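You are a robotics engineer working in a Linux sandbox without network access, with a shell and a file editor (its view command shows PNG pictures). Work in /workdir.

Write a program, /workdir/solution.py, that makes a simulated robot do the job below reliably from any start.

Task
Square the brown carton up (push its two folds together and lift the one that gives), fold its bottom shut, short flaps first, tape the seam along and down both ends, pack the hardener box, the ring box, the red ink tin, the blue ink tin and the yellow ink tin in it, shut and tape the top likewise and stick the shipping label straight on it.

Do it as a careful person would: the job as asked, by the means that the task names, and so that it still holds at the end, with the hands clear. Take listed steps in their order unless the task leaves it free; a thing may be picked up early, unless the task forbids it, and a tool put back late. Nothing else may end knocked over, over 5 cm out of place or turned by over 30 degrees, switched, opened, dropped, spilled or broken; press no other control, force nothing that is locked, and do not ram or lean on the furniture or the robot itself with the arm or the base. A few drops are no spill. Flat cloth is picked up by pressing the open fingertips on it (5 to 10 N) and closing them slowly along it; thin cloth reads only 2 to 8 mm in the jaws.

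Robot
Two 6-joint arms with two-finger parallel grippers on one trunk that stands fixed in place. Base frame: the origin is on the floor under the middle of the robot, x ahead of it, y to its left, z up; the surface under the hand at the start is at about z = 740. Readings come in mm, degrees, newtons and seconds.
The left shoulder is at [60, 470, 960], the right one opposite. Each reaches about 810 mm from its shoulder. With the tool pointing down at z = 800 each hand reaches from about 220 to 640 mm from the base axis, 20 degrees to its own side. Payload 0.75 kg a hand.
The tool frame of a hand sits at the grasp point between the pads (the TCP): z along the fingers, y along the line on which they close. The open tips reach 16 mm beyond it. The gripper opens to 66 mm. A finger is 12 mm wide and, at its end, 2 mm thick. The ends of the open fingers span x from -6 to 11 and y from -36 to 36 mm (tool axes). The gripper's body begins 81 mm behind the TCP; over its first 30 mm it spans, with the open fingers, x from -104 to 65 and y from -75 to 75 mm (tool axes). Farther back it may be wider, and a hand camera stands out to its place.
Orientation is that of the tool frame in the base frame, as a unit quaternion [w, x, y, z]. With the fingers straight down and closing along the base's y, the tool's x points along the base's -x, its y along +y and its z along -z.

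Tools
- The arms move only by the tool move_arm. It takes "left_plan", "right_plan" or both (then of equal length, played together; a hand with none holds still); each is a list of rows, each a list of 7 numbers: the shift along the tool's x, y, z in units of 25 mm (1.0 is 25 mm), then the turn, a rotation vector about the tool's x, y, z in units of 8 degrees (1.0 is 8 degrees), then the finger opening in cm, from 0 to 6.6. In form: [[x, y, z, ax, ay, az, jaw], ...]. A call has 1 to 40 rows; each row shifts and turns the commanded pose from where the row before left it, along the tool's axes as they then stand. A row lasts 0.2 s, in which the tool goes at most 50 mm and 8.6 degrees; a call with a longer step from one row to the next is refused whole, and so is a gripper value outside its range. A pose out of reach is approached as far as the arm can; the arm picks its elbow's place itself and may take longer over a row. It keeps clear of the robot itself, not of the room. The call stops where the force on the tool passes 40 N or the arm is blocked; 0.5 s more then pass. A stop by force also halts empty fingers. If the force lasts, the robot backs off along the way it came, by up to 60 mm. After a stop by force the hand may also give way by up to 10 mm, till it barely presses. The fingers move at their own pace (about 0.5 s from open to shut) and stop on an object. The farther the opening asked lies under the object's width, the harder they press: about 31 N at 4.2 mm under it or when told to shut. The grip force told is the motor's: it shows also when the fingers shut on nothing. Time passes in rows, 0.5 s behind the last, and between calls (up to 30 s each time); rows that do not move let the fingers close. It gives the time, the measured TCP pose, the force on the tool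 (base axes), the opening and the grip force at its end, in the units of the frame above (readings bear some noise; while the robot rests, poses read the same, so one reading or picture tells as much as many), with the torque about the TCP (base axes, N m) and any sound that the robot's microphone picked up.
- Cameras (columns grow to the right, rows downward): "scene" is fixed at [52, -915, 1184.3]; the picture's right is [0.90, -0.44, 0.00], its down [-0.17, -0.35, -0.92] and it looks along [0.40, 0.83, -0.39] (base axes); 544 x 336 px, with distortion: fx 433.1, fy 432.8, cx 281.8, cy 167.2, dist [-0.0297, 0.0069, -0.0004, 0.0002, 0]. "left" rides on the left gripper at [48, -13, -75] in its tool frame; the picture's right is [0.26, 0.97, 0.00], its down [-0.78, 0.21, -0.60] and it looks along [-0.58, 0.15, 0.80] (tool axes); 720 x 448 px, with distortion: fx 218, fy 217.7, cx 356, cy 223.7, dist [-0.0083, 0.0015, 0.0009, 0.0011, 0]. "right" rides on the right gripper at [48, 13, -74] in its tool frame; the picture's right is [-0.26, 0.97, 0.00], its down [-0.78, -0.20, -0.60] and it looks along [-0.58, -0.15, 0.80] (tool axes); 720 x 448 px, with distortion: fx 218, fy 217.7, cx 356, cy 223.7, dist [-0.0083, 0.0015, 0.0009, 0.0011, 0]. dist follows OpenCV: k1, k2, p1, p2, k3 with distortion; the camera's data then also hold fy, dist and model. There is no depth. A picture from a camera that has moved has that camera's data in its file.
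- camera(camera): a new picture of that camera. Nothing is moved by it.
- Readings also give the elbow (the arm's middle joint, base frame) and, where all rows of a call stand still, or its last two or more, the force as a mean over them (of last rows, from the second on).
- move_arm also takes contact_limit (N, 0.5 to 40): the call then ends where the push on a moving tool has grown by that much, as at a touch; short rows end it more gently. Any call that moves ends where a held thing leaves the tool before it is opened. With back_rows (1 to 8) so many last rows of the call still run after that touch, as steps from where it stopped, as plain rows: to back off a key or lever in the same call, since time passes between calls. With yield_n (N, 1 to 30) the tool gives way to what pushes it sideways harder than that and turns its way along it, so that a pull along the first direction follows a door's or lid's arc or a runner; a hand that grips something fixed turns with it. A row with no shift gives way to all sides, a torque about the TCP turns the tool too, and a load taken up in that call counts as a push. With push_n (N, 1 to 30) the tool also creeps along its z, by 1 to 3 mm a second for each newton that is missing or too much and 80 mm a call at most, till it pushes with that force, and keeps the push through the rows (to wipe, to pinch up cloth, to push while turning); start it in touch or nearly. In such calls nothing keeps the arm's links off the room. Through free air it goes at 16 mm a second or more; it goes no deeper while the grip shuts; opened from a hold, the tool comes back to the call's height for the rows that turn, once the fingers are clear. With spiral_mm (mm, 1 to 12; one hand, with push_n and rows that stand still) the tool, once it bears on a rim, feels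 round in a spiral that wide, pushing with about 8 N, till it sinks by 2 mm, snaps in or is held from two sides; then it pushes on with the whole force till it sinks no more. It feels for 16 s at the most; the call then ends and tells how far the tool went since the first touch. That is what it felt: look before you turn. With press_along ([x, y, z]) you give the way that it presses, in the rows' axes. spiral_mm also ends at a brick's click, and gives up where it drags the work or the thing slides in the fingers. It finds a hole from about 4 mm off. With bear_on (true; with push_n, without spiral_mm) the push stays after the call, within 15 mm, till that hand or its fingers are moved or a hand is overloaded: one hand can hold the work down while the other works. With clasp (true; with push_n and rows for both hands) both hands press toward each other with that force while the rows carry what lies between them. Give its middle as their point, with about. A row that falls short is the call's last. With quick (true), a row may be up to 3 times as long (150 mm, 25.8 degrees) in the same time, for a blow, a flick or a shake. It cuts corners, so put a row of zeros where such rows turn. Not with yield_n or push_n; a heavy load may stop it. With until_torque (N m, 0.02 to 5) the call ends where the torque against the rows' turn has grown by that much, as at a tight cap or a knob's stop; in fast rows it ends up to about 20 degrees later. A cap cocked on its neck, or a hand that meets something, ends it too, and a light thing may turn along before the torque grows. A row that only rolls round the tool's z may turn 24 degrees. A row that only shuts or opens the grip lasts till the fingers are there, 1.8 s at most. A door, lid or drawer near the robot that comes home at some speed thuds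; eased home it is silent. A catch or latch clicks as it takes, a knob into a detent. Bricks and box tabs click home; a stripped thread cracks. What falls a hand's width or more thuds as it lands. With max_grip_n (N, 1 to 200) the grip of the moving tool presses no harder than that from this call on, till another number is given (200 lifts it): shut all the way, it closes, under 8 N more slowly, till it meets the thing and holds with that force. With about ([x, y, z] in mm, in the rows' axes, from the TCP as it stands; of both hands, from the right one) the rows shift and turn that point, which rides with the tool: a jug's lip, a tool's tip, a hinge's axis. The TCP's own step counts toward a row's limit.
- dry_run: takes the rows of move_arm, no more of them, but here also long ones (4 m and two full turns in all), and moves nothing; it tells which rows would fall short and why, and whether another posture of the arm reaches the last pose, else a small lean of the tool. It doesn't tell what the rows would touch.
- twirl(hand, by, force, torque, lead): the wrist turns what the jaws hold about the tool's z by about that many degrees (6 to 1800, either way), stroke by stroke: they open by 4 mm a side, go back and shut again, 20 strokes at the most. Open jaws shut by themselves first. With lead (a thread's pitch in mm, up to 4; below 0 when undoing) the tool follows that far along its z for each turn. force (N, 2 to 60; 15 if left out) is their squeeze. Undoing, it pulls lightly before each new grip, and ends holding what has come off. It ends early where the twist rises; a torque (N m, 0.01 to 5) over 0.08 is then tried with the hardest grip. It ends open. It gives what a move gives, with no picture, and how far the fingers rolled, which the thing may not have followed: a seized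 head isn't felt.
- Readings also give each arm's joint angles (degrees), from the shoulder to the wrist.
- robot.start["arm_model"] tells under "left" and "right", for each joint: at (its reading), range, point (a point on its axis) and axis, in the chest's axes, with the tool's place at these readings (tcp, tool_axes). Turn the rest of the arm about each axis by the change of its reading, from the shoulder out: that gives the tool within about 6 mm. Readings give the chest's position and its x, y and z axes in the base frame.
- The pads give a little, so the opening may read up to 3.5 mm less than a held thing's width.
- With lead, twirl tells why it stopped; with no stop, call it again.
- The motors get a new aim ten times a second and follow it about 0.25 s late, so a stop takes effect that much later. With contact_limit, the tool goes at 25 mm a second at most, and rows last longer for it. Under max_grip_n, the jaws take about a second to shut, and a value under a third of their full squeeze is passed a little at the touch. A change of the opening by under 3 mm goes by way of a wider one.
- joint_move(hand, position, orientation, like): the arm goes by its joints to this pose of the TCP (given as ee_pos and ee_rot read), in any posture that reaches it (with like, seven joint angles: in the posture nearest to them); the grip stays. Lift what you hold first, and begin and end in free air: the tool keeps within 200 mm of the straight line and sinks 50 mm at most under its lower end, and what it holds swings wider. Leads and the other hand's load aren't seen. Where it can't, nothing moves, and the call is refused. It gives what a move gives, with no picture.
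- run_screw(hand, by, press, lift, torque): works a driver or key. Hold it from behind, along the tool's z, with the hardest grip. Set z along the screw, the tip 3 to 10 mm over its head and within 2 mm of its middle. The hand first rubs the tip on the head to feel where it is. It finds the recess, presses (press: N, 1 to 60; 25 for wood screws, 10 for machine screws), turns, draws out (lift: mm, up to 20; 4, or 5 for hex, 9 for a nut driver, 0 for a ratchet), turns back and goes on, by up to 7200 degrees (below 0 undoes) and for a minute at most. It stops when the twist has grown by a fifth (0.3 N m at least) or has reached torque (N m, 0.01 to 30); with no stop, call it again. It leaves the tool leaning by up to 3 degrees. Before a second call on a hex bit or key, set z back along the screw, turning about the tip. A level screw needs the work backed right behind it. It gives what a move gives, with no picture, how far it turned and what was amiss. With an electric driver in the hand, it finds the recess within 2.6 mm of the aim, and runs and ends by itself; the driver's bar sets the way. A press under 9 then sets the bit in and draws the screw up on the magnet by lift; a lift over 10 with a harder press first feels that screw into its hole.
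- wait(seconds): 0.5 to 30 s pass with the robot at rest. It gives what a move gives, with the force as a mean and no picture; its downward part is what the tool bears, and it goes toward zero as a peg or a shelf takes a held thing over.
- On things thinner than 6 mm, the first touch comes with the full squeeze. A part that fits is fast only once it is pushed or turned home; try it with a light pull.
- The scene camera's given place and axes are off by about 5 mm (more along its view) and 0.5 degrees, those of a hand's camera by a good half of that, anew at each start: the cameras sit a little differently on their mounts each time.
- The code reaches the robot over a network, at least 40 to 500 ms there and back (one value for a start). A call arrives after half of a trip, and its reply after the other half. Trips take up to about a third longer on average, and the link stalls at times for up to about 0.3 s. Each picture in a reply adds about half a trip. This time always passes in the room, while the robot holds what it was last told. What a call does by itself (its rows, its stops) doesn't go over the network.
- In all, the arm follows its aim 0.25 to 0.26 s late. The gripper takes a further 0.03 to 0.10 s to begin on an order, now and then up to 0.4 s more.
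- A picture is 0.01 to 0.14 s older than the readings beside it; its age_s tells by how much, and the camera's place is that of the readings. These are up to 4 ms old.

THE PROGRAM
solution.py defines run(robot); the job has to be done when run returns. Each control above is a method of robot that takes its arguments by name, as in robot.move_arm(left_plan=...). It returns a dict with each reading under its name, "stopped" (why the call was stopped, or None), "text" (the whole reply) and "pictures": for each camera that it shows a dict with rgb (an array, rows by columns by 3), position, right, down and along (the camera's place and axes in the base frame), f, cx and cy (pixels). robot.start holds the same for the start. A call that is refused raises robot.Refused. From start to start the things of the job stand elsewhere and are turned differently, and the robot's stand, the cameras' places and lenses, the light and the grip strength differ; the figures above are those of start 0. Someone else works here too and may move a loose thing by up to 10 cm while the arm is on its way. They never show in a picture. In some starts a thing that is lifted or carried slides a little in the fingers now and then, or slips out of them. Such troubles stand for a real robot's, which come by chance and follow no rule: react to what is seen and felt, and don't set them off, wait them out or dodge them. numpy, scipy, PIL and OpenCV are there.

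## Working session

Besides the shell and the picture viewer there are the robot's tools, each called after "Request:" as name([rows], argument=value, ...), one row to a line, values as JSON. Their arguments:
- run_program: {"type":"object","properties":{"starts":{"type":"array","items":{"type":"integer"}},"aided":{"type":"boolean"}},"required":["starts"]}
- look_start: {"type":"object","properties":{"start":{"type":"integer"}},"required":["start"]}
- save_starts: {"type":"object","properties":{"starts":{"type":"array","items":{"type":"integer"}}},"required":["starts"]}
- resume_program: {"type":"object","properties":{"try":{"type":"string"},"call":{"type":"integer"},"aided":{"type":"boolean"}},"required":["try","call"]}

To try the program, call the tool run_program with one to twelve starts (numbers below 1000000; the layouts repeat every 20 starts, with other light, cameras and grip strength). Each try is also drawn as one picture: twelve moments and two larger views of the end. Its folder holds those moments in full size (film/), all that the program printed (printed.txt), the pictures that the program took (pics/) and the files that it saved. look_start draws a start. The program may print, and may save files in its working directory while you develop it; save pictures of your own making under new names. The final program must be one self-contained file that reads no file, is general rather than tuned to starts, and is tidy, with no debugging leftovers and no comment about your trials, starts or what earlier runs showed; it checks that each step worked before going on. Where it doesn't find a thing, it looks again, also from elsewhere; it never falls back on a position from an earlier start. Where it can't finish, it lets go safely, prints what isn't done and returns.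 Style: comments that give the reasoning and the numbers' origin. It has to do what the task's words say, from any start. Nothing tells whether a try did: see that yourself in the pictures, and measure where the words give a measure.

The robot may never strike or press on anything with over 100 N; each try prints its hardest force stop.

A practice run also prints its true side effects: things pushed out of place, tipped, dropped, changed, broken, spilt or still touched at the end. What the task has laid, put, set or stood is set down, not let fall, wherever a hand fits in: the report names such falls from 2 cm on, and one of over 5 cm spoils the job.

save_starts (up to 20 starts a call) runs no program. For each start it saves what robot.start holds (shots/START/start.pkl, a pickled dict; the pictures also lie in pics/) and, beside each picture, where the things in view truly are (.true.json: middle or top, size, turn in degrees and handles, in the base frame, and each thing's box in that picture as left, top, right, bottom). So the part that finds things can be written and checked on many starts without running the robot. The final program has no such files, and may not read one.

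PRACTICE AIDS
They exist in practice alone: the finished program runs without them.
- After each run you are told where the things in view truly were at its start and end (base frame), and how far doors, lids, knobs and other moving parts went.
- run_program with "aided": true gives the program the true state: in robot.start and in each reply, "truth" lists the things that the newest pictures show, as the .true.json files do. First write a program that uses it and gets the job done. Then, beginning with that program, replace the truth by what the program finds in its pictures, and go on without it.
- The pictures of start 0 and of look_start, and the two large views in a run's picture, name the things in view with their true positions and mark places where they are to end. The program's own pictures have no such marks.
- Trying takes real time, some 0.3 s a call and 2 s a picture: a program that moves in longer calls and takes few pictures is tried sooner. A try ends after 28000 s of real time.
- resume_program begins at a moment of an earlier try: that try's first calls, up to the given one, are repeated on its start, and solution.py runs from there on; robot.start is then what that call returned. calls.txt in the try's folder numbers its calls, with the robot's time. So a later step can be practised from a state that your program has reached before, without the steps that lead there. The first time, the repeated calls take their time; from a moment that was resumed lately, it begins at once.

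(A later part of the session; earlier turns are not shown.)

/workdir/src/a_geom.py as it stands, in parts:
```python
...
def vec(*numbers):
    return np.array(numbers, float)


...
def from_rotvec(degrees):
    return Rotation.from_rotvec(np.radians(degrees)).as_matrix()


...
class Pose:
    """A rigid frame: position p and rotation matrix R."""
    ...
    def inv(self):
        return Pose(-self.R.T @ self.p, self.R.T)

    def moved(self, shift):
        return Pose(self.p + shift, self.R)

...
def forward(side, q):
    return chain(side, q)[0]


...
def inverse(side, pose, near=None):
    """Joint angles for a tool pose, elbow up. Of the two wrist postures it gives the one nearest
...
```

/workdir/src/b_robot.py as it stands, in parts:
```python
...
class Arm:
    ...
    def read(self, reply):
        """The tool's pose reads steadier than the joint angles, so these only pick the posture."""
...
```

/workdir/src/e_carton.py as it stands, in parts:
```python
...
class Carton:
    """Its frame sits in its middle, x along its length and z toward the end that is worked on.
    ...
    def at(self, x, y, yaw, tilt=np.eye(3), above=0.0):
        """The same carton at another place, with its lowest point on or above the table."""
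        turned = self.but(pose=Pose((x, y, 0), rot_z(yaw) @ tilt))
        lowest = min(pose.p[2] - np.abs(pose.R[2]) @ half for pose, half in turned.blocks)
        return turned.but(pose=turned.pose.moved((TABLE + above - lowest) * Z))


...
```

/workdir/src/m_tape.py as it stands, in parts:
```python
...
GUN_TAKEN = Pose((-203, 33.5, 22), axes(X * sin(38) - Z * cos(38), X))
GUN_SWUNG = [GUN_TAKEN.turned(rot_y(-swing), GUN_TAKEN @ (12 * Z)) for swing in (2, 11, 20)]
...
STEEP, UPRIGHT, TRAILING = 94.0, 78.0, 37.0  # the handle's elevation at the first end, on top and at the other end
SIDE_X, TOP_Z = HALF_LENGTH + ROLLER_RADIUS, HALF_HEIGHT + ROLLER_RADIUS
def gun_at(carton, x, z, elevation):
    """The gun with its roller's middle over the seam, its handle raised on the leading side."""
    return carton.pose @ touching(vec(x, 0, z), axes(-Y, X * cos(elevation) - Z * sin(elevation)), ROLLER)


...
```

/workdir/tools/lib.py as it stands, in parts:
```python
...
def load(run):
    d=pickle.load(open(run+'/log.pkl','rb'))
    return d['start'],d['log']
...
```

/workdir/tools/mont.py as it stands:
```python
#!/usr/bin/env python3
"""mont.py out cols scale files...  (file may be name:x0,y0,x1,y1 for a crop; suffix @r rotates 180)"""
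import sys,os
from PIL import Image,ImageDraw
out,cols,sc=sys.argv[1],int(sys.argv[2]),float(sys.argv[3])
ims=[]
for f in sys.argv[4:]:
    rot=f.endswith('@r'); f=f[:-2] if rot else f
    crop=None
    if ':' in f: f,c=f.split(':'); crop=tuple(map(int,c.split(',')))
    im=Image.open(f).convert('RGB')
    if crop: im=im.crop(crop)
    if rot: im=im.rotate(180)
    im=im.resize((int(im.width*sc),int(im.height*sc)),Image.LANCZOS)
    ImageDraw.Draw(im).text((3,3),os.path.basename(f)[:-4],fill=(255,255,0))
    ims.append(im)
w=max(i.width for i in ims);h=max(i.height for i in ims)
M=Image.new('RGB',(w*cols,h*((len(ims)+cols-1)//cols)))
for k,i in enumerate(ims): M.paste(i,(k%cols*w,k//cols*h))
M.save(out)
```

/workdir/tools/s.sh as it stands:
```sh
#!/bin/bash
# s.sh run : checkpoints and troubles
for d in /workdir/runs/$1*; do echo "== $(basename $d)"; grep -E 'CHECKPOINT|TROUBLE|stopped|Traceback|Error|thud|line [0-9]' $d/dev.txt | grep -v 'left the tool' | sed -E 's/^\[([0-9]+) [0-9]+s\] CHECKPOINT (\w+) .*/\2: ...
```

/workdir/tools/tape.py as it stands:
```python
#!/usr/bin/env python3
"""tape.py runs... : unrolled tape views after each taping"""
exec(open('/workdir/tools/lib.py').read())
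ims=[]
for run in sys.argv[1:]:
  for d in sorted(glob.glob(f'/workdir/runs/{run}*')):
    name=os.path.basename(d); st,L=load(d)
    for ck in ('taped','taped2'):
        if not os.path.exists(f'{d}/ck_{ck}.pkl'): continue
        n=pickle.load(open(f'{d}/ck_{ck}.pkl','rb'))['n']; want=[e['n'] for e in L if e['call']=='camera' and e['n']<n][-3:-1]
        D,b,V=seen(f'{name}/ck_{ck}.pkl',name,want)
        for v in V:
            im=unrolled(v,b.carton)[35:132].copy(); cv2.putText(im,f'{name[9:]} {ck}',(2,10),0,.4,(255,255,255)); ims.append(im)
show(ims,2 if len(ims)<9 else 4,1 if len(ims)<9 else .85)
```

Request:
run_program(starts=[21,22,23,24], aided=true)

```text
start 21: the program ran to its end; ended at 1905 s after 1132 calls; force stops 0; side effects: none; picture: runs/064_start21/film.png
truly, at the start (base frame, mm): brown carton middle [470.0, -99.0, 742.0], turned -68.0 degrees; hardener box middle [440.0, 152.0, 756.0], turned 86.0 degrees; brown carton inside top [429.0, -115.0, 823.0], turned -68.0 degrees; ring box middle [560.0, 288.0, 752.0], turned -149.0 degrees; ink tin middle [316.0, 87.0, 760.0], turned 7.0 degrees; ink tin middle [337.0, 169.0, 760.0], turned -21.0 degrees; ink tin middle [353.0, 308.0, 760.0], turned 129.0 degrees; shipping label middle [599.0, 119.0, 815.0], turned -73.0 degrees; brown carton left bottom flap middle [378.0, -103.0, 748.0], turned to 0.0 degrees (shut 90.0, open 0.0); brown carton front bottom flap middle [385.0, -132.0, 742.0], turned to 0.0 degrees (shut 90.0, open 0.0); brown carton left wall middle [459.0, -71.0, 748.0], turned to 2.0 degrees (shut 90.0, open 0.0); brown carton back bottom flap middle [444.0, -281.0, 751.0], turned to 0.0 degrees (shut 90.0, open 0.0); brown carton left top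 flap middle [540.0, -38.0, 748.0], turned to 0.0 degrees (shut 90.0, open 0.0); brown carton front top flap middle [555.0, -65.0, 742.0], turned to 0.0 degrees (shut 90.0, open 0.0); brown carton back wall middle [529.0, -247.0, 751.0], turned to 178.0 degrees (shut 90.0, open 0.0); brown carton right bottom flap middle [459.0, -308.0, 745.0], turned to -0.0 degrees (shut 90.0, open 0.0)
truly, at the end (base frame, mm): brown carton middle [344.0, -130.0, 792.0], turned 153.0 degrees; shipping label middle [401.0, -19.0, 845.0], turned -117.0 degrees; brown carton front top flap middle [362.0, -94.0, 843.0], turned to 90.1 degrees (shut 90.0, open 0.0); brown carton left top flap middle [446.0, -90.0, 839.0], turned to 90.0 degrees (shut 90.0, open 0.0); brown carton right top flap middle [319.0, -26.0, 839.0], turned to 90.0 degrees (shut 90.0, open 0.0); brown carton back top flap middle [403.0, -22.0, 843.0], turned to 90.3 degrees (shut 90.0, open 0.0); brown carton right wall middle [284.0, -6.0, 792.0], turned to 91.1 degrees (shut 90.0, open 0.0); brown carton left wall middle [482.0, -110.0, 792.0], turned to 91.1 degrees (shut 90.0, open 0.0); brown carton back wall middle [422.0, 14.0, 792.0], turned to 88.9 degrees (shut 90.0, open 0.0)
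truly, parts that move: brown carton left bottom flap turns from 90 (shut) to 0 (open) degrees: 0 at the start, 0 to 165.6 on the way, 89.7 at the end; brown carton front bottom flap turns from 90 (shut) to 0 (open) degrees: 0 at the start, -1.3 to 90.4 on the way, 90 at the end; brown carton left wall turns from 90 (shut) to 0 (open) degrees: 2 at the start, 2 to 135 on the way, 91.1 at the end; brown carton back bottom flap turns from 90 (shut) to 0 (open) degrees: 0 at the start, 0 to 90.6 on the way, 90 at the end; brown carton left top flap turns from 90 (shut) to 0 (open) degrees: 0 at the start, 0 to 146.2 on the way, 90 at the end; brown carton front top flap turns from 90 (shut) to 0 (open) degrees: 0 at the start, -54 to 90.3 on the way, 90.1 at the end; brown carton back wall turns from 90 (shut) to 0 (open) degrees: 178 at the start, 45 to 178 on the way, 88.9 at the end; brown carton right bottom flap turns from 90 (shut) to 0 (open) degrees: -0 at the start, -0 to 162.6 on the way, 89.7 at the end
Trouble: the tape does not hold the seam.
Trouble: the tape does not hold the seam.
done

start 22: the program ran to its end; ended at 1421 s after 760 calls; force stops 0; side effects: none; picture: runs/064_start22/film.png
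truly, at the start (base frame, mm): brown carton middle [348.0, -116.0, 742.0], turned -93.0 degrees; hardener box middle [376.0, 312.0, 756.0], turned 22.0 degrees; brown carton inside top [304.0, -114.0, 823.0], turned -93.0 degrees; ring box middle [407.0, 53.0, 752.0], turned -162.0 degrees; ink tin middle [279.0, 57.0, 760.0], turned -16.0 degrees; ink tin middle [353.0, 161.0, 760.0], turned 30.0 degrees; ink tin middle [432.0, 135.0, 760.0], turned 3.0 degrees; shipping label middle [522.0, 93.0, 815.0], turned -105.0 degrees; brown carton left wall middle [350.0, -86.0, 748.0], turned to 2.0 degrees (shut 90.0, open 0.0); brown carton left bottom flap middle [263.0, -82.0, 748.0], turned to 0.0 degrees (shut 90.0, open 0.0); brown carton left top flap middle [437.0, -90.0, 748.0], turned to 0.0 degrees (shut 90.0, open 0.0); brown carton front bottom flap middle [257.0, -112.0, 742.0], turned to 0.0 degrees (shut 90.0, open 0.0); brown carton front top flap middle [440.0, -120.0, 742.0], turned to 0.0 degrees (shut 90.0, open 0.0); label feeder middle [547.0, 87.0, 777.0], turned -105.0 degrees; brown carton back wall middle [341.0, -276.0, 751.0], turned to 178.0 degrees (shut 90.0, open 0.0); brown carton back bottom flap middle [250.0, -272.0, 751.0], turned to 0.0 degrees (shut 90.0, open 0.0)
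truly, at the end (base frame, mm): brown carton middle [345.0, -136.0, 792.0], turned 153.0 degrees; shipping label middle [399.0, -29.0, 845.0], turned -117.0 degrees; brown carton front top flap middle [363.0, -100.0, 843.0], turned to 90.2 degrees (shut 90.0, open 0.0); brown carton left top flap middle [446.0, -96.0, 839.0], turned to 90.4 degrees (shut 90.0, open 0.0); brown carton back top flap middle [402.0, -27.0, 843.0], turned to 90.3 degrees (shut 90.0, open 0.0); brown carton right top flap middle [319.0, -31.0, 838.0], turned to 92.2 degrees (shut 90.0, open 0.0); brown carton left wall middle [482.0, -115.0, 792.0], turned to 90.2 degrees (shut 90.0, open 0.0); brown carton right wall middle [283.0, -12.0, 792.0], turned to 90.2 degrees (shut 90.0, open 0.0); brown carton back wall middle [420.0, 9.0, 792.0], turned to 89.8 degrees (shut 90.0, open 0.0); brown carton front bottom flap middle [363.0, -100.0, 742.0], turned to 90.0 degrees (shut 90.0, open 0.0); label feeder middle [547.0, 87.0, 777.0], turned -105.0 degrees; red tape gun middle [442.0, -452.0, 769.0], turned 14.0 degrees
truly, parts that move: brown carton left wall turns from 90 (shut) to 0 (open) degrees: 2 at the start, 2 to 135 on the way, 90.2 at the end; brown carton left bottom flap turns from 90 (shut) to 0 (open) degrees: 0 at the start, 0 to 165.3 on the way, 89.8 at the end; brown carton left top flap turns from 90 (shut) to 0 (open) degrees: 0 at the start, 0 to 146.3 on the way, 90.4 at the end; brown carton front bottom flap turns from 90 (shut) to 0 (open) degrees: 0 at the start, -1.2 to 90.7 on the way, 90 at the end; brown carton front top flap turns from 90 (shut) to 0 (open) degrees: 0 at the start, -54.4 to 90.4 on the way, 90.2 at the end; brown carton back wall turns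 from 90 (shut) to 0 (open) degrees: 178 at the start, 45 to 178 on the way, 89.8 at the end; brown carton back bottom flap turns from 90 (shut) to 0 (open) degrees: 0 at the start, -1.5 to 90.7 on the way, 90 at the end; brown carton back top flap turns from 90 (shut) to 0 (open) degrees: 0 at the start, -54.9 to 90.5 on the way, 90.3 at the end
done

start 23: the program ran to its end; ended at 1407 s after 717 calls; force stops 0; side effects: none; picture: runs/064_start23/film.png
truly, at the start (base frame, mm): brown carton middle [388.0, -225.0, 742.0], turned -77.0 degrees; hardener box middle [424.0, 220.0, 756.0], turned 122.0 degrees; brown carton inside top [344.0, -235.0, 823.0], turned -77.0 degrees; ring box middle [447.0, -31.0, 752.0], turned -15.0 degrees; ink tin middle [331.0, -44.0, 760.0], turned -61.0 degrees; ink tin middle [311.0, 73.0, 760.0], turned -17.0 degrees; ink tin middle [397.0, 89.0, 760.0], turned -13.0 degrees; shipping label middle [556.0, 157.0, 815.0], turned -74.0 degrees; brown carton left wall middle [381.0, -196.0, 748.0], turned to 2.0 degrees (shut 90.0, open 0.0); brown carton left bottom flap middle [295.0, -216.0, 748.0], turned to 0.0 degrees (shut 90.0, open 0.0); brown carton front bottom flap middle [299.0, -246.0, 742.0], turned to 0.0 degrees (shut 90.0, open 0.0); brown carton left top flap middle [466.0, -176.0, 748.0], turned to 0.0 degrees (shut 90.0, open 0.0); brown carton front top flap middle [476.0, -204.0, 742.0], turned to 0.0 degrees (shut 90.0, open 0.0); brown carton back wall middle [424.0, -381.0, 751.0], turned to 178.0 degrees (shut 90.0, open 0.0); label feeder middle [581.0, 164.0, 777.0], turned -74.0 degrees; brown carton back bottom flap middle [336.0, -402.0, 751.0], turned to 0.0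 degrees (shut 90.0, open 0.0)
truly, at the end (base frame, mm): brown carton middle [344.0, -137.0, 792.0], turned 152.0 degrees; shipping label middle [556.0, 157.0, 815.0], turned -74.0 degrees; brown carton back top flap middle [406.0, -30.0, 843.0], turned to 90.3 degrees (shut 90.0, open 0.0); brown carton right top flap middle [321.0, -33.0, 836.0], turned to 94.7 degrees (shut 90.0, open 0.0); brown carton back wall middle [425.0, 6.0, 792.0], turned to 88.5 degrees (shut 90.0, open 0.0); brown carton front top flap middle [363.0, -101.0, 843.0], turned to 90.2 degrees (shut 90.0, open 0.0); brown carton left top flap middle [448.0, -98.0, 839.0], turned to 90.0 degrees (shut 90.0, open 0.0); brown carton right wall middle [286.0, -13.0, 792.0], turned to 91.5 degrees (shut 90.0, open 0.0); brown carton left wall middle [483.0, -118.0, 792.0], turned to 91.5 degrees (shut 90.0, open 0.0); label feeder middle [581.0, 164.0, 777.0], turned -74.0 degrees; carton leaflet middle [703.0, -211.0, 873.0], turned -96.0 degrees
truly, parts that move: brown carton left wall turns from 90 (shut) to 0 (open) degrees: 2 at the start, 2 to 113.8 on the way, 91.5 at the end; brown carton left bottom flap turns from 90 (shut) to 0 (open) degrees: 0 at the start, 0 to 163.9 on the way, 89.7 at the end; brown carton front bottom flap turns from 90 (shut) to 0 (open) degrees: 0 at the start, -1.5 to 90.5 on the way, 90 at the end; brown carton left top flap turns from 90 (shut) to 0 (open) degrees: 0 at the start, 0 to 146.2 on the way, 90 at the end; brown carton front top flap turns from 90 (shut) to 0 (open) degrees: 0 at the start, -53.6 to 90.4 on the way, 90.2 at the end; brown carton back wall turns from 90 (shut) to 0 (open) degrees: 178 at the start, 45 to 178 on the way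, 88.5 at the end; brown carton back bottom flap turns from 90 (shut) to 0 (open) degrees: 0 at the start, -0.1 to 90.6 on the way, 90 at the end; brown carton back top flap turns from 90 (shut) to 0 (open) degrees: 0 at the start, -54.1 to 90.4 on the way, 90.3 at the end
Trouble: an arm was stopped on its way (stopped in row 18 (right hand): the held thing left the tool; the commanded pose is now the measured one).
Trouble: the right arm does not reach [ 498. -707.  844.] ([-21.  75.  11. -22. 127. -38.]).
Trouble: the right arm does not reach [ 498. -707.  844.] ([-21.  75.  11. -22. 127. -38.]).
NOT DONE taped2

start 24: the program ran to its end; ended at 1205 s after 689 calls; force stops 0; side effects: none; picture: runs/064_start24/film.png
truly, at the start (base frame, mm): brown carton middle [380.0, -120.0, 742.0], turned -90.0 degrees; hardener box middle [410.0, 270.0, 756.0], turned -79.0 degrees; brown carton inside top [335.0, -120.0, 823.0], turned -90.0 degrees; ring box middle [417.0, 52.0, 752.0], turned -160.0 degrees; ink tin middle [311.0, 64.0, 760.0], turned -128.0 degrees; ink tin middle [278.0, 140.0, 760.0], turned -2.0 degrees; ink tin middle [495.0, 233.0, 760.0], turned 157.0 degrees; shipping label middle [520.0, 110.0, 815.0], turned -90.0 degrees; brown carton left bottom flap middle [293.0, -90.0, 748.0], turned to 0.0 degrees (shut 90.0, open 0.0); brown carton front bottom flap middle [289.0, -120.0, 742.0], turned to 0.0 degrees (shut 90.0, open 0.0); brown carton left wall middle [380.0, -90.0, 748.0], turned to 2.0 degrees (shut 90.0, open 0.0); label feeder middle [546.0, 110.0, 777.0], turned -90.0 degrees; brown carton left top flap middle [467.0, -90.0, 748.0], turned to 0.0 degrees (shut 90.0, open 0.0); brown carton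 back bottom flap middle [289.0, -280.0, 751.0], turned to 0.0 degrees (shut 90.0, open 0.0); brown carton front top flap middle [471.0, -120.0, 742.0], turned to 0.0 degrees (shut 90.0, open 0.0); brown carton back wall middle [380.0, -280.0, 751.0], turned to 178.0 degrees (shut 90.0, open 0.0)
truly, at the end (base frame, mm): brown carton middle [343.0, -130.0, 792.0], turned 153.0 degrees; shipping label middle [393.0, -22.0, 845.0], turned -117.0 degrees; brown carton front top flap middle [361.0, -94.0, 843.0], turned to 90.3 degrees (shut 90.0, open 0.0); brown carton left top flap middle [441.0, -89.0, 838.0], turned to 91.6 degrees (shut 90.0, open 0.0); brown carton back top flap middle [395.0, -19.0, 843.0], turned to 90.4 degrees (shut 90.0, open 0.0); brown carton right top flap middle [315.0, -23.0, 835.0], turned to 95.4 degrees (shut 90.0, open 0.0); brown carton left wall middle [478.0, -107.0, 792.0], turned to 88.7 degrees (shut 90.0, open 0.0); brown carton right wall middle [278.0, -6.0, 792.0], turned to 88.7 degrees (shut 90.0, open 0.0); brown carton back wall middle [413.0, 17.0, 792.0], turned to 91.3 degrees (shut 90.0, open 0.0); brown carton front bottom flap middle [361.0, -94.0, 742.0], turned to 90.0 degrees (shut 90.0, open 0.0); label feeder middle [546.0, 110.0, 777.0], turned -90.0 degrees
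truly, parts that move: brown carton left bottom flap turns from 90 (shut) to 0 (open) degrees: 0 at the start, 0 to 164.7 on the way, 89.8 at the end; brown carton front bottom flap turns from 90 (shut) to 0 (open) degrees: 0 at the start, -0.3 to 90.6 on the way, 90 at the end; brown carton left wall turns from 90 (shut) to 0 (open) degrees: 2 at the start, 2 to 135 on the way, 88.7 at the end; brown carton left top flap turns from 90 (shut) to 0 (open) degrees: 0 at the start, 0 to 146.3 on the way, 91.6 at the end; brown carton back bottom flap turns from 90 (shut) to 0 (open) degrees: 0 at the start, -0.2 to 90.7 on the way, 90 at the end; brown carton front top flap turns from 90 (shut) to 0 (open) degrees: 0 at the start, -53.2 to 90.4 on the way, 90.3 at the end; brown carton back wall turns from 90 (shut) to 0 (open) degrees: 178 at the start, 45 to 178 on the way, 91.3 at the end; brown carton back top flap turns from 90 (shut) to 0 (open) degrees: 0 at the start, -54 to 90.5 on the way, 90.4 at the end
done
```

```bash
cd /workdir; tools/s.sh 064
```

```text
== 064_start21
survey:26 clear:76 square:115 stood:160 short:180 long:210 [421 695s] TROUBLE line  done tape_end Trouble: the tape does not hold the seam [639 1062s] TROUBLE line  done tape_end Trouble: the tape does not hold the seam taped:790 upright:817 flared:843 packed:963 short2:982 long2:1011 taped2:1083 label:1132 
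== 064_start22
survey:26 clear:96 square:135 stood:161 short:179 long:205 taped:350 upright:371 flared:393 packed:515 short2:534 long2:563 taped2:711 label:760 
== 064_start23
survey:26 clear:97 square:133 stood:159 short:180 long:212 taped:360 upright:383 flared:407 packed:527 short2:547 long2:576 [709 1392s] heard thud [713 1400s] TROUBLE line  done tape_end take_gun travel follow move Trouble: the right arm does not reach [ 498. -707.  844.] ([-21.  75.  11. -22. 127. -38.]) [715 1404s] TROUBLE line  done tape_end take_gun travel follow move Trouble: the right arm does not reach [ 498. -707.  844.] ([-21.  75.  11. -22. 127. -38.]) 
== 064_start24
survey:26 clear:79 square:118 stood:148 short:168 long:202 taped:269 upright:288 flared:312 packed:453 short2:473 long2:501 taped2:641 label:689 
23:13:43
```

```bash
cd /workdir; grep -h ' seam ' runs/064*/dev.txt | sed 's/  */ /g; s/\. / /g' | cut -c1-110; python3 tools/tape.py 064
```

```text
[280 454s]  seam 1.00 1.00 1.00 [6 6 6 6 6 6 6 5 6 5 5 4 4 3 3 3 3 4 4 4 4 4.]
[351 575s]  seam 1.00 1.00 1.00 [6 5 5 6 6 6 5 5 5 5 4 4 3 4 4 3 3 4 4 4 3 3.]
[421 695s]  seam 1.00 1.00 1.00 [5 5 6 5 6 5 6 6 5 5 4 4 4 4 4 4 4 4 4 4 4 4.]
[496 819s]  seam 1.00 1.00 1.00 [6 6 6 6 6 6 6 6 6 6 5 5 4 4 3 4 4 4 4 4 4 4.]
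[569 943s]  seam 1.00 1.00 1.00 [6 5 6 5 6 5 5 6 5 6 5 5 4 4 4 4 4 4 4 4 4 4.]
[639 1062s]  seam 1.00 1.00 1.00 [6 6 6 6 6 6 5 6 6 6 5 5 4 4 4 4 4 4 4 4 4 4.]
[716 1188s]  seam 1.00 1.00 1.00 [6 6 5 5 6 6 6 6 6 5 5 4 4 4 3 4 4 4 4 4 4 4.]
[789 1310s]  seam 1.00 1.00 1.00 [7 6 6 6 5 6 6 6 6 6 5 4 4 4 3 3 3 4 4 4 4 4.]
[1082 1809s]  seam 1.00 1.00 1.00 [4 5 5 5 5 6 6 6 6 6 6 5 5 5 5 5 5 5 5 5 5 5.]
[277 505s]  seam 1.00 1.00 0.09 [6 6 6 6 6 6 6 6 6 6 7 3 2 1 1 1 1 1 1 1 1 1.]
[349 642s]  seam 1.00 1.00 0.09 [6 7 7 6 6 6 6 6 6 6 7 3 2 1 1 1 1 1 1 1 1 1.]
[635 1184s]  seam 0.55 1.00 0.09 [1 1 1 2 2 3 4 4 4 4 5 3 2 1 0 0 0 0 1 1 0 0.]
[710 1322s]  seam 0.55 1.00 0.09 [1 1 1 2 2 3 3 4 4 4 5 3 2 1 0 0 0 0 0 0 0 0.]
[287 550s]  seam 1.00 1.00 0.18 [5 5 6 5 5 4 4 4 4 4 3 4 3 2 1 0 0 0 0 0 0 0.]
[359 691s]  seam 1.00 1.00 0.09 [5 5 5 5 5 4 5 4 4 4 4 3 2 1 0 0 0 0 0 0 0 0.]
[650 1270s]  seam 1.00 0.98 0.00 [3 3 4 4 4 4 4 4 4 4 4 1 0 0 0 0 0 0 0 0 0 0.]
[268 467s]  seam 1.00 1.00 1.00 [6 6 6 6 7 6 7 7 7 6 6 6 5 5 5 5 4 4 4 4 4 4.]
[569 987s]  seam 0.55 1.00 0.18 [0 0 2 2 2 3 5 4 6 5 5 4 3 2 2 2 2 2 2 2 2 2.]
[640 1111s]  seam 0.64 1.00 0.27 [0 0 0 1 3 3 3 3 5 4 5 4 3 3 2 2 2 2 2 2 2 2.]
```

View /workdir/tmp/m.png

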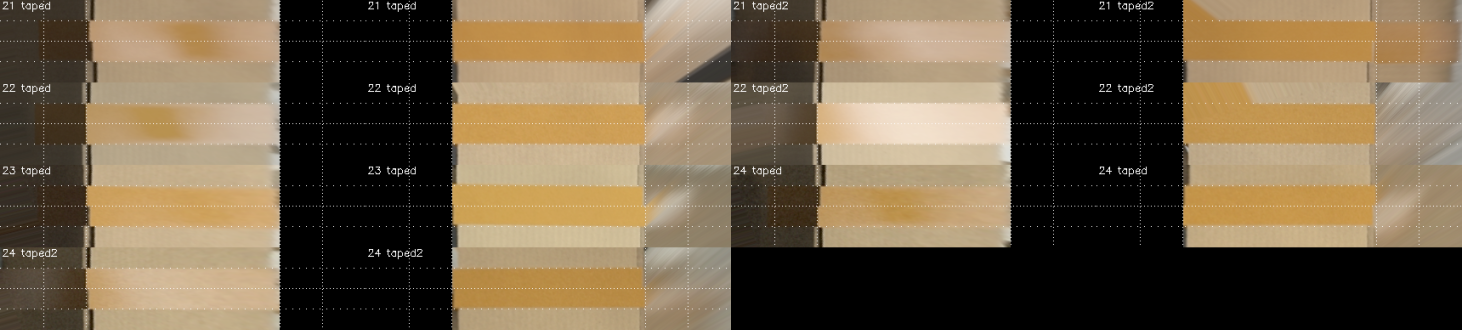

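```bash
cd /workdir; grep -h -B2 ' seam ' runs/064_start21/dev.txt | grep '\. carton' | head -3; grep -n -B8 -A6 'thud' runs/064_start23/dev.txt | sed -E 's/L err.*R err/R err/; s/\| .*//' | cut -c1-150; python3 tools/mont.py tmp/m.png 2 0.8 runs/064_start21/c1081_right.png runs/064_start22/c709_right.png runs/064_start22/c708_left.png runs/064_start23/c358_right.png
```

```text
[280 454s]  . carton 0.80 [369. -93. -26.   3.  90.  90.  85.  80.]
[351 575s]  . carton 0.82 [370. -95. -26.   3.  90.  90.  85.  80.]
[421 695s]  . carton 0.81 [371. -98. -26.   3.  90.  90.  86.  80.]
373-[703 1364s] heard rip
374-[703 1364s] [-106.   46.   37.]: R err[ 0.8  0.7 -5. ] F[-6.  9. -4.] w23 
375-[704 1368s] heard rip, snap, rip
376-[704 1368s] [-106.   -6.   37.]: R err[1.8 0.9 0.3] F[-5.  3. -2.] w23 
377-[705 1370s] [-128.   -6.   37.]: R err[-0.4  1.   1.7] F[ 1. -6. -4.] w23 
378-[706 1376s] heard snap
379-[706 1376s] [-186.  119.   80.]: R err[-3.3  0.4 -2.2] F[-1. -3. -7.] w22 
380-[709 1392s] stopped: stopped in row 18 (right hand): the held thing left the tool; the commanded pose is now the measured one
381:[709 1392s] heard thud
382-[709 1392s] TROUBLE line  done tape_end put_gun_back travel follow <run_path>.Trouble: an arm was stopped on its way (stopped in row 18 (right han
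383-[711 1394s]  . look 18.92 [-15. -53. 141.   5.  63.  -9.]
384-[713 1400s] TROUBLE line  done tape_end take_gun travel follow move <run_path>.Trouble: the right arm does not reach [ 498. -707.  844.] ([-21.  7
385-[715 1404s] TROUBLE line  done tape_end take_gun travel follow move <run_path>.Trouble: the right arm does not reach [ 498. -707.  844.] ([-21.  7
```

View /workdir/tmp/m.png

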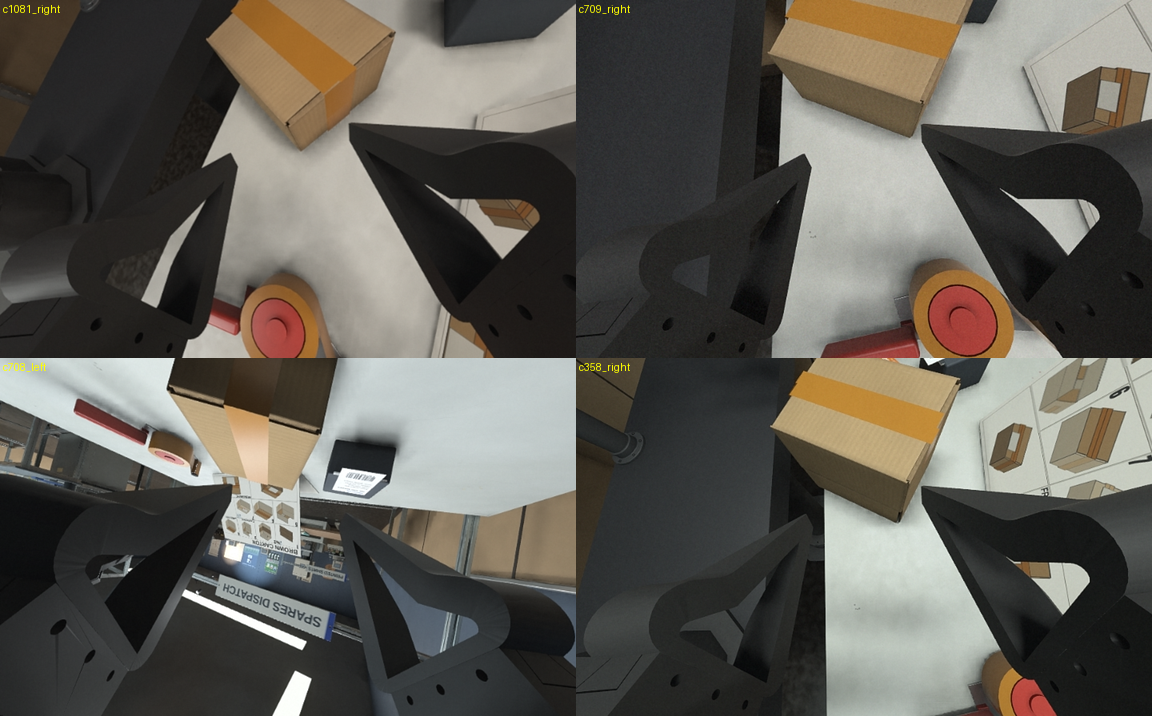

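```bash
cd /workdir; grep -h 'gun in hand\|tape gun' runs/064_start23/dev.txt | sed 's/  */ /g' | cut -c1-110 | tail -14; grep -h 'held' runs/064_start2[34]/dev.txt | grep -v 'left the' | sed 's/  */ /g' | awk '{printf "%s; ", $0}'; python3 - <<'E'
exec(open('/workdir/tools/lib.py').read())
st,L=load('/workdir/runs/064_start23')
for e in L:
    if e['n'] in (579,580) or e['n']>705:
        r=e['reply']; print(e['n'],e['call'],vec(*r['right_ee_pos']).round(),r['right_width'],[{k:v for k,v in t.items() if k in('centre','yaw','turn','tilt')} for t in r.get('truth',[]) if 'gun' in t['name'] and r['pictures']])
E
python3 tools/mont.py tmp/m.png 2 0.7 runs/064_start23/c712_right.png $(ls runs/064_start23/film/* | tail -1)
```

```text
[354 684s] . tape gun 0.83 [3.1 6.2 0. ]
[579 1130s] . tape gun 0.82 [0.3 0.6 0. ]
[589 1144s] . gun in hand 0.85 [-203.7 33.7 18.5] 50.89 [138.2 33.5 150.3] [-1. -3.4 -1.6]
[605 1168s] . gun in hand 0.64 [-202.3 34.3 17.8] 50.91 [138. 34.3 148.5] [-1.1 -3.8 -1.8]
[615 1186s] . gun in hand 0.64 [-206.2 33.8 19. ] 51.10 [138.7 34.3 152.9] [ 2.5 -3.8 0.1]
[623 1204s] . gun in hand 0.64 [-205.7 35.3 19.5] 49.33 [143.2 26. 150. ] [ 2.5 -3.8 0.1]
[627 1216s] . gun in hand 0.57 [-211.7 33.6 18.7] 53.32 [136.2 34.9 162.3] [-0. -2.7 0. ]
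[645 1262s] . tape gun 0.84 [10.7 13.7 0. ]
[653 1275s] . tape gun 0.86 [-0. -0.2 0. ]
[663 1289s] . gun in hand 0.86 [-205.9 33.7 19.2] 52.52 [135.1 32.5 156.1] [-0. -2.7 0. ]
[678 1311s] . gun in hand 0.65 [-204.1 33.8 18.2] 51.89 [136. 33.5 152.8] [-1.2 -4.6 1.4]
[688 1328s] . gun in hand 0.62 [-207.4 33.6 19.3] 52.05 [136.6 33.9 156.5] [ 2.2 -3.9 0.6]
[696 1346s] . gun in hand 0.66 [-206.3 35.1 19.2] 50.62 [140.4 27.7 153.2] [ 2.2 -3.9 0.6]
[700 1358s] . gun in hand 0.60 [-209.2 33.4 20.3] 52.01 [137.3 33.6 158.2] [ 0.1 -2.8 0.7]
[35 76s] . held 0.83 [-0.5 0.2 0.9] -1.39; [52 102s] . held 0.88 [-0.1 0.9 3.5] -0.69; [69 130s] . held 0.65 [0. 0.1 1.4] -0.58; [89 164s] . held 0.96 [1.7 0.6 3. ] -1.65; [423 839s] . held 0.69 [-0.3 0.5 0.2] -0.64; [445 878s] . held 0.94 [-0.4 -0.1 -1.3] -1.55; [468 923s] . held 0.90 [-0.8 0.1 0. ] -1.18; [493 967s] . held 0.71 [1. 0.1 1.8] 0.72; [515 1011s] . held 0.91 [1.4 0.4 3. ] 1.24; [36 71s] . held 0.76 [-0.3 0.5 0.7] -2.37; [53 94s] . held 0.81 [-0.8 0.3 0.5] -2.46; [71 119s] . held 0.96 [-0.8 -0. 1. ] -0.73; [343 607s] . held 0.95 [1.7 0.2 6.5] -0.31; [347 609s] . held 0.91 [0. 0. 0.1] -0.04; [370 653s] . held 0.83 [ 1.4 -0.3 -2.4] -1.24; [393 689s] . held 0.94 [ 0.5 0. -0.5] -2.06; [418 729s] . held 0.36 [-1.3 0.2 2. ] 1.57; [441 766s] . held 0.97 [ 0.5 -0.3 0.1] -0.44; Traceback (most recent call last):
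  File "<stdin>", line 5, in <module>
KeyError: 'right_ee_pos'
Traceback (most recent call last):
  File "/workdir/tools/mont.py", line 11, in <module>
    im=Image.open(f).convert('RGB')
       ~~~~~~~~~~^^^
FileNotFoundError: [Errno 2] No such file or directory: 'runs/064_start23/c712_right.png'
```

View /workdir/tmp/m.png

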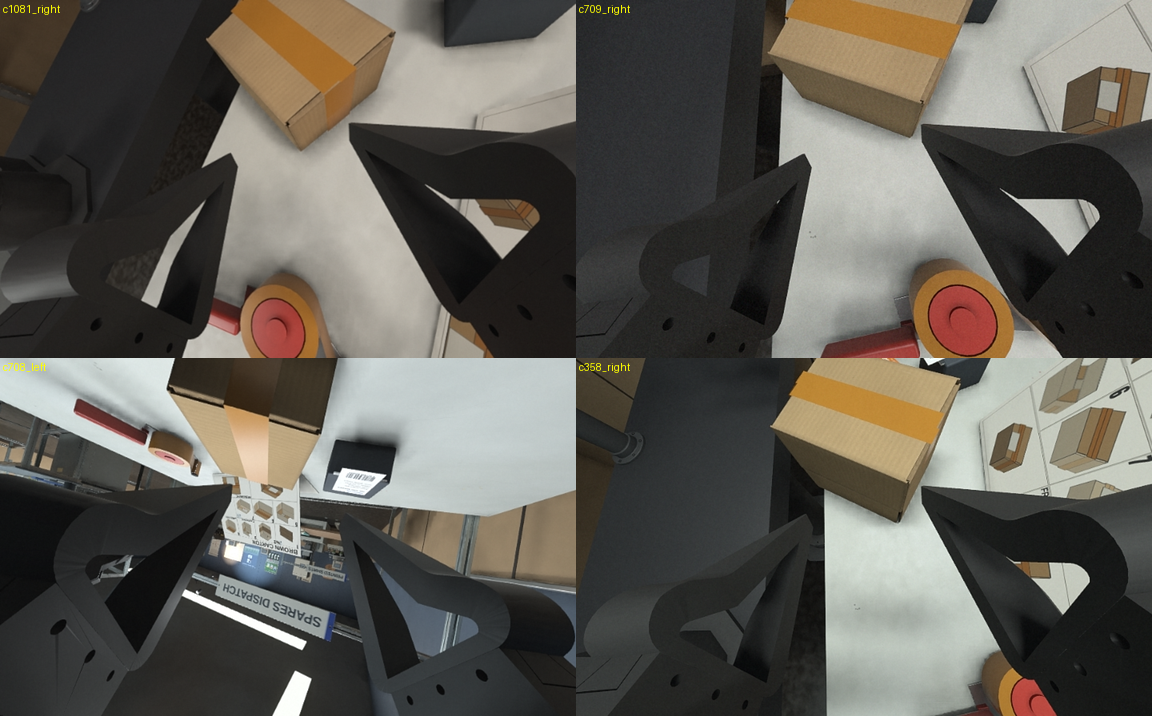

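```bash
cd /workdir; python3 - <<'E'
exec(open('/workdir/tools/lib.py').read())
st,L=load('/workdir/runs/064_start23')
for e in L:
    if e['n'] in (214,215,579) or e['n']>705:
        r=e['reply']; print(e['n'],e['call'],r.get('right_ee_pos'),r.get('right_width'),[{k:v for k,v in t.items() if k not in('name','box','size','handles')} for t in r.get('truth',[]) if 'gun' in t['name'] and r['pictures']])
E
python3 tools/mont.py tmp/m.png 2 0.7 runs/064_start23/c713_right.png $(ls runs/064_start23/film/* | tail -1)
```

```text
214 camera None None [{'centre': [551.0, -550.0, 769.0], 'yaw': 13.0, 'tilt': 0, 'foot_top_z': [740.0, 798.0]}]
215 camera None None [{'centre': [551.0, -550.0, 769.0], 'yaw': 13.0, 'tilt': 0, 'foot_top_z': [740.0, 798.0]}]
579 camera None None [{'centre': [554.0, -545.0, 769.0], 'yaw': 13.0, 'tilt': 0, 'foot_top_z': [740.0, 798.0]}]
706 move_arm [224.6, 28.0, 1117.6] 22.4 []
707 move_arm [224.5, 28.1, 1118.2] 22.4 []
708 move_arm [552.1, -740.5, 1358.1] 21.8 []
709 move_arm [506.5, -571.9, 887.5] 0.0 []
710 move_arm [507.0, -572.4, 888.1] 0.0 []
711 move_arm [510.7, -574.8, 891.6] 0.0 []
712 move_arm [248.9, -511.1, 1028.6] 0.0 []
713 camera None None []
714 move_arm [248.3, -511.2, 1028.1] 0.0 []
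715 move_arm [246.6, -515.0, 1028.9] 19.8 []
716 move_arm [246.5, -514.9, 1028.9] 19.8 []
717 move_arm [244.9, -517.5, 1030.7] 40.0 []
```

View /workdir/tmp/m.png

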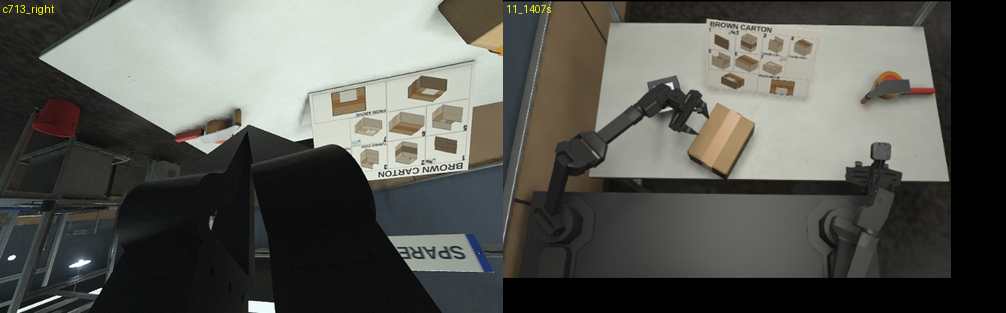

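```bash
cd /workdir; python3 - <<'E'
exec(open('/workdir/tools/lib.py').read())
for s in (21,22,23,24):
  st,L=load(f'/workdir/runs/064_start{s}'); prev=None; zs=[]
  for e in L:
    r=e['reply']
    if e['call']!='move_arm': continue
    if s==23 and e['n'] in (708,709):
        A=forward('right',np.delete(prev['right_joint angles'],2))
        for k,row in enumerate(e['kw']['right_plan']):
            A=A@Pose(vec(*row[:3])*25,from_rotvec(vec(*row[3:6])*8)); G=A@GUN_SWUNG[2].inv()
            if k%5==0: print(e['n'],k,len(e['kw']['right_plan']),A.p.round(),'up in gun',G.R[2].round(2).tolist())
    if 15<r['right_width']<30 and r['right_ee_pos'][2]>1230: zs.append((e['n'],round(r['right_ee_pos'][2])))
    prev=r
  print(s,zs)
E
```

```text
21 []
22 [(335, 1245)]
708 0 40 [ 224.   31. 1139.] up in gun [-0.99, 0.04, -0.13]
708 5 40 [ 230.   48. 1221.] up in gun [-0.84, -0.46, -0.27]
708 10 40 [ 249.   37. 1329.] up in gun [-0.45, -0.84, -0.3]
708 15 40 [ 330.  -10. 1386.] up in gun [-0.14, -0.97, -0.21]
708 20 40 [ 461. -114. 1384.] up in gun [-0.07, -0.99, -0.1]
708 25 40 [ 555. -255. 1383.] up in gun [0.0, -1.0, 0.01]
708 30 40 [ 600. -420. 1382.] up in gun [0.07, -0.99, 0.12]
708 35 40 [ 592. -593. 1382.] up in gun [0.14, -0.96, 0.23]
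709 0 18 [ 536. -772. 1357.] up in gun [0.2, -0.9, 0.38]
709 5 18 [ 562. -769. 1216.] up in gun [0.1, -0.72, 0.69]
709 10 18 [ 567. -700. 1055.] up in gun [-0.06, -0.4, 0.92]
709 15 18 [ 519. -611.  914.] up in gun [-0.26, -0.03, 0.96]
23 [(273, 1462), (345, 1490), (636, 1374), (708, 1358)]
24 [(255, 1503)]
```

```bash
cd /workdir; python3 - <<'E'
exec(open('/workdir/tools/lib.py').read())
for s in range(20):
    D=pickle.load(open(f'/workdir/tmp/things{s}.pkl','rb')); G=Pose(*D['tape gun'])
    a=inverse('right',G@GUN_TAKEN); b=inverse('right',(G@GUN_TAKEN).moved(120*Z),a)
    print(s,G.p[:2].round(),round(G.yaw),a.round()[2:],b.round()[2:])
for c in (Carton(Pose()).at(370,-90,-25),Carton(Pose(),lower=(90,)*4).at(385,-60,-28)):
  for spot in ((SIDE_X+30,-14,STEEP),(-SIDE_X-60,TOP_Z+55,80)):
    P=gun_at(c,*spot)@GUN_SWUNG[2]; print(inverse('right',P).round(),P.p.round())
E
```

```text
0 [ 620. -583.] 26 [123.  76.  36.  45.] [122.  54.  45.  74.]
1 [ 634. -473.] 14 [141. 142.  25.  15.] [139.  66.  17.  95.]
2 [ 584. -476.] 14 [151. 144.  31.   7.] [148.  69.  19.  87.]
3 [ 704. -560.] 14 [121. 101.  22.  48.] [120.  55.  26.  98.]
4 [ 556. -546.] 11 [152. 131.  33.   8.] [150.  67.  27.  79.]
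5 [ 627. -536.] 29 [124.  79.  35.  43.] [123.  54.  44.  74.]
6 [ 592. -586.] 11 [141. 115.  30.  22.] [139.  64.  30.  79.]
7 [ 524. -681.] -3 [150. 126.  32.  11.] [147.  66.  28.  78.]
8 [ 644. -605.] 13 [129. 101.  27.  38.] [127.  59.  31.  85.]
9 [ 539. -486.] 25 [150. 109.  35.  12.] [148.  62.  38.  70.]
10 [ 505. -594.] 11 [153. 110.  36.   9.] [151.  61.  39.  69.]
11 [ 676. -568.] 12 [127. 111.  23.  38.] [126.  59.  25.  94.]
12 [ 653. -544.] 11 [134. 124.  24.  27.] [132.  62.  22.  92.]
13 [ 546. -604.] 1 [153. 140.  34.   6.] [151.  69.  22.  84.]
14 [ 612. -542.] 11 [142. 130.  28.  18.] [140.  67.  23.  86.]
15 [ 541. -558.] 11 [153. 124.  34.   8.] [150.  65.  31.  76.]
16 [ 505. -594.] 11 [153. 110.  36.   9.] [151.  61.  39.  68.]
17 [ 693. -503.] 23 [121.  93.  26.  48.] [120.  56.  32.  90.]
18 [ 532. -503.] 34 [140.  80.  38.  26.] [138.  53.  49.  62.]
19 [ 562. -479.] 20 [151. 126.  33.  10.] [149.  66.  29.  77.]
[ 24.  33.  48.  24.  77. -41.] [ 559. -165. 1059.]
[ 79.  12.  54. -16.  85.   9.] [ 205.    1. 1198.]
[ 26.  36.  58.  24.  64. -42.] [ 570. -145.  981.]
[ 78.  17.  62. -18.  73.  14.] [ 224.   39. 1120.]
```

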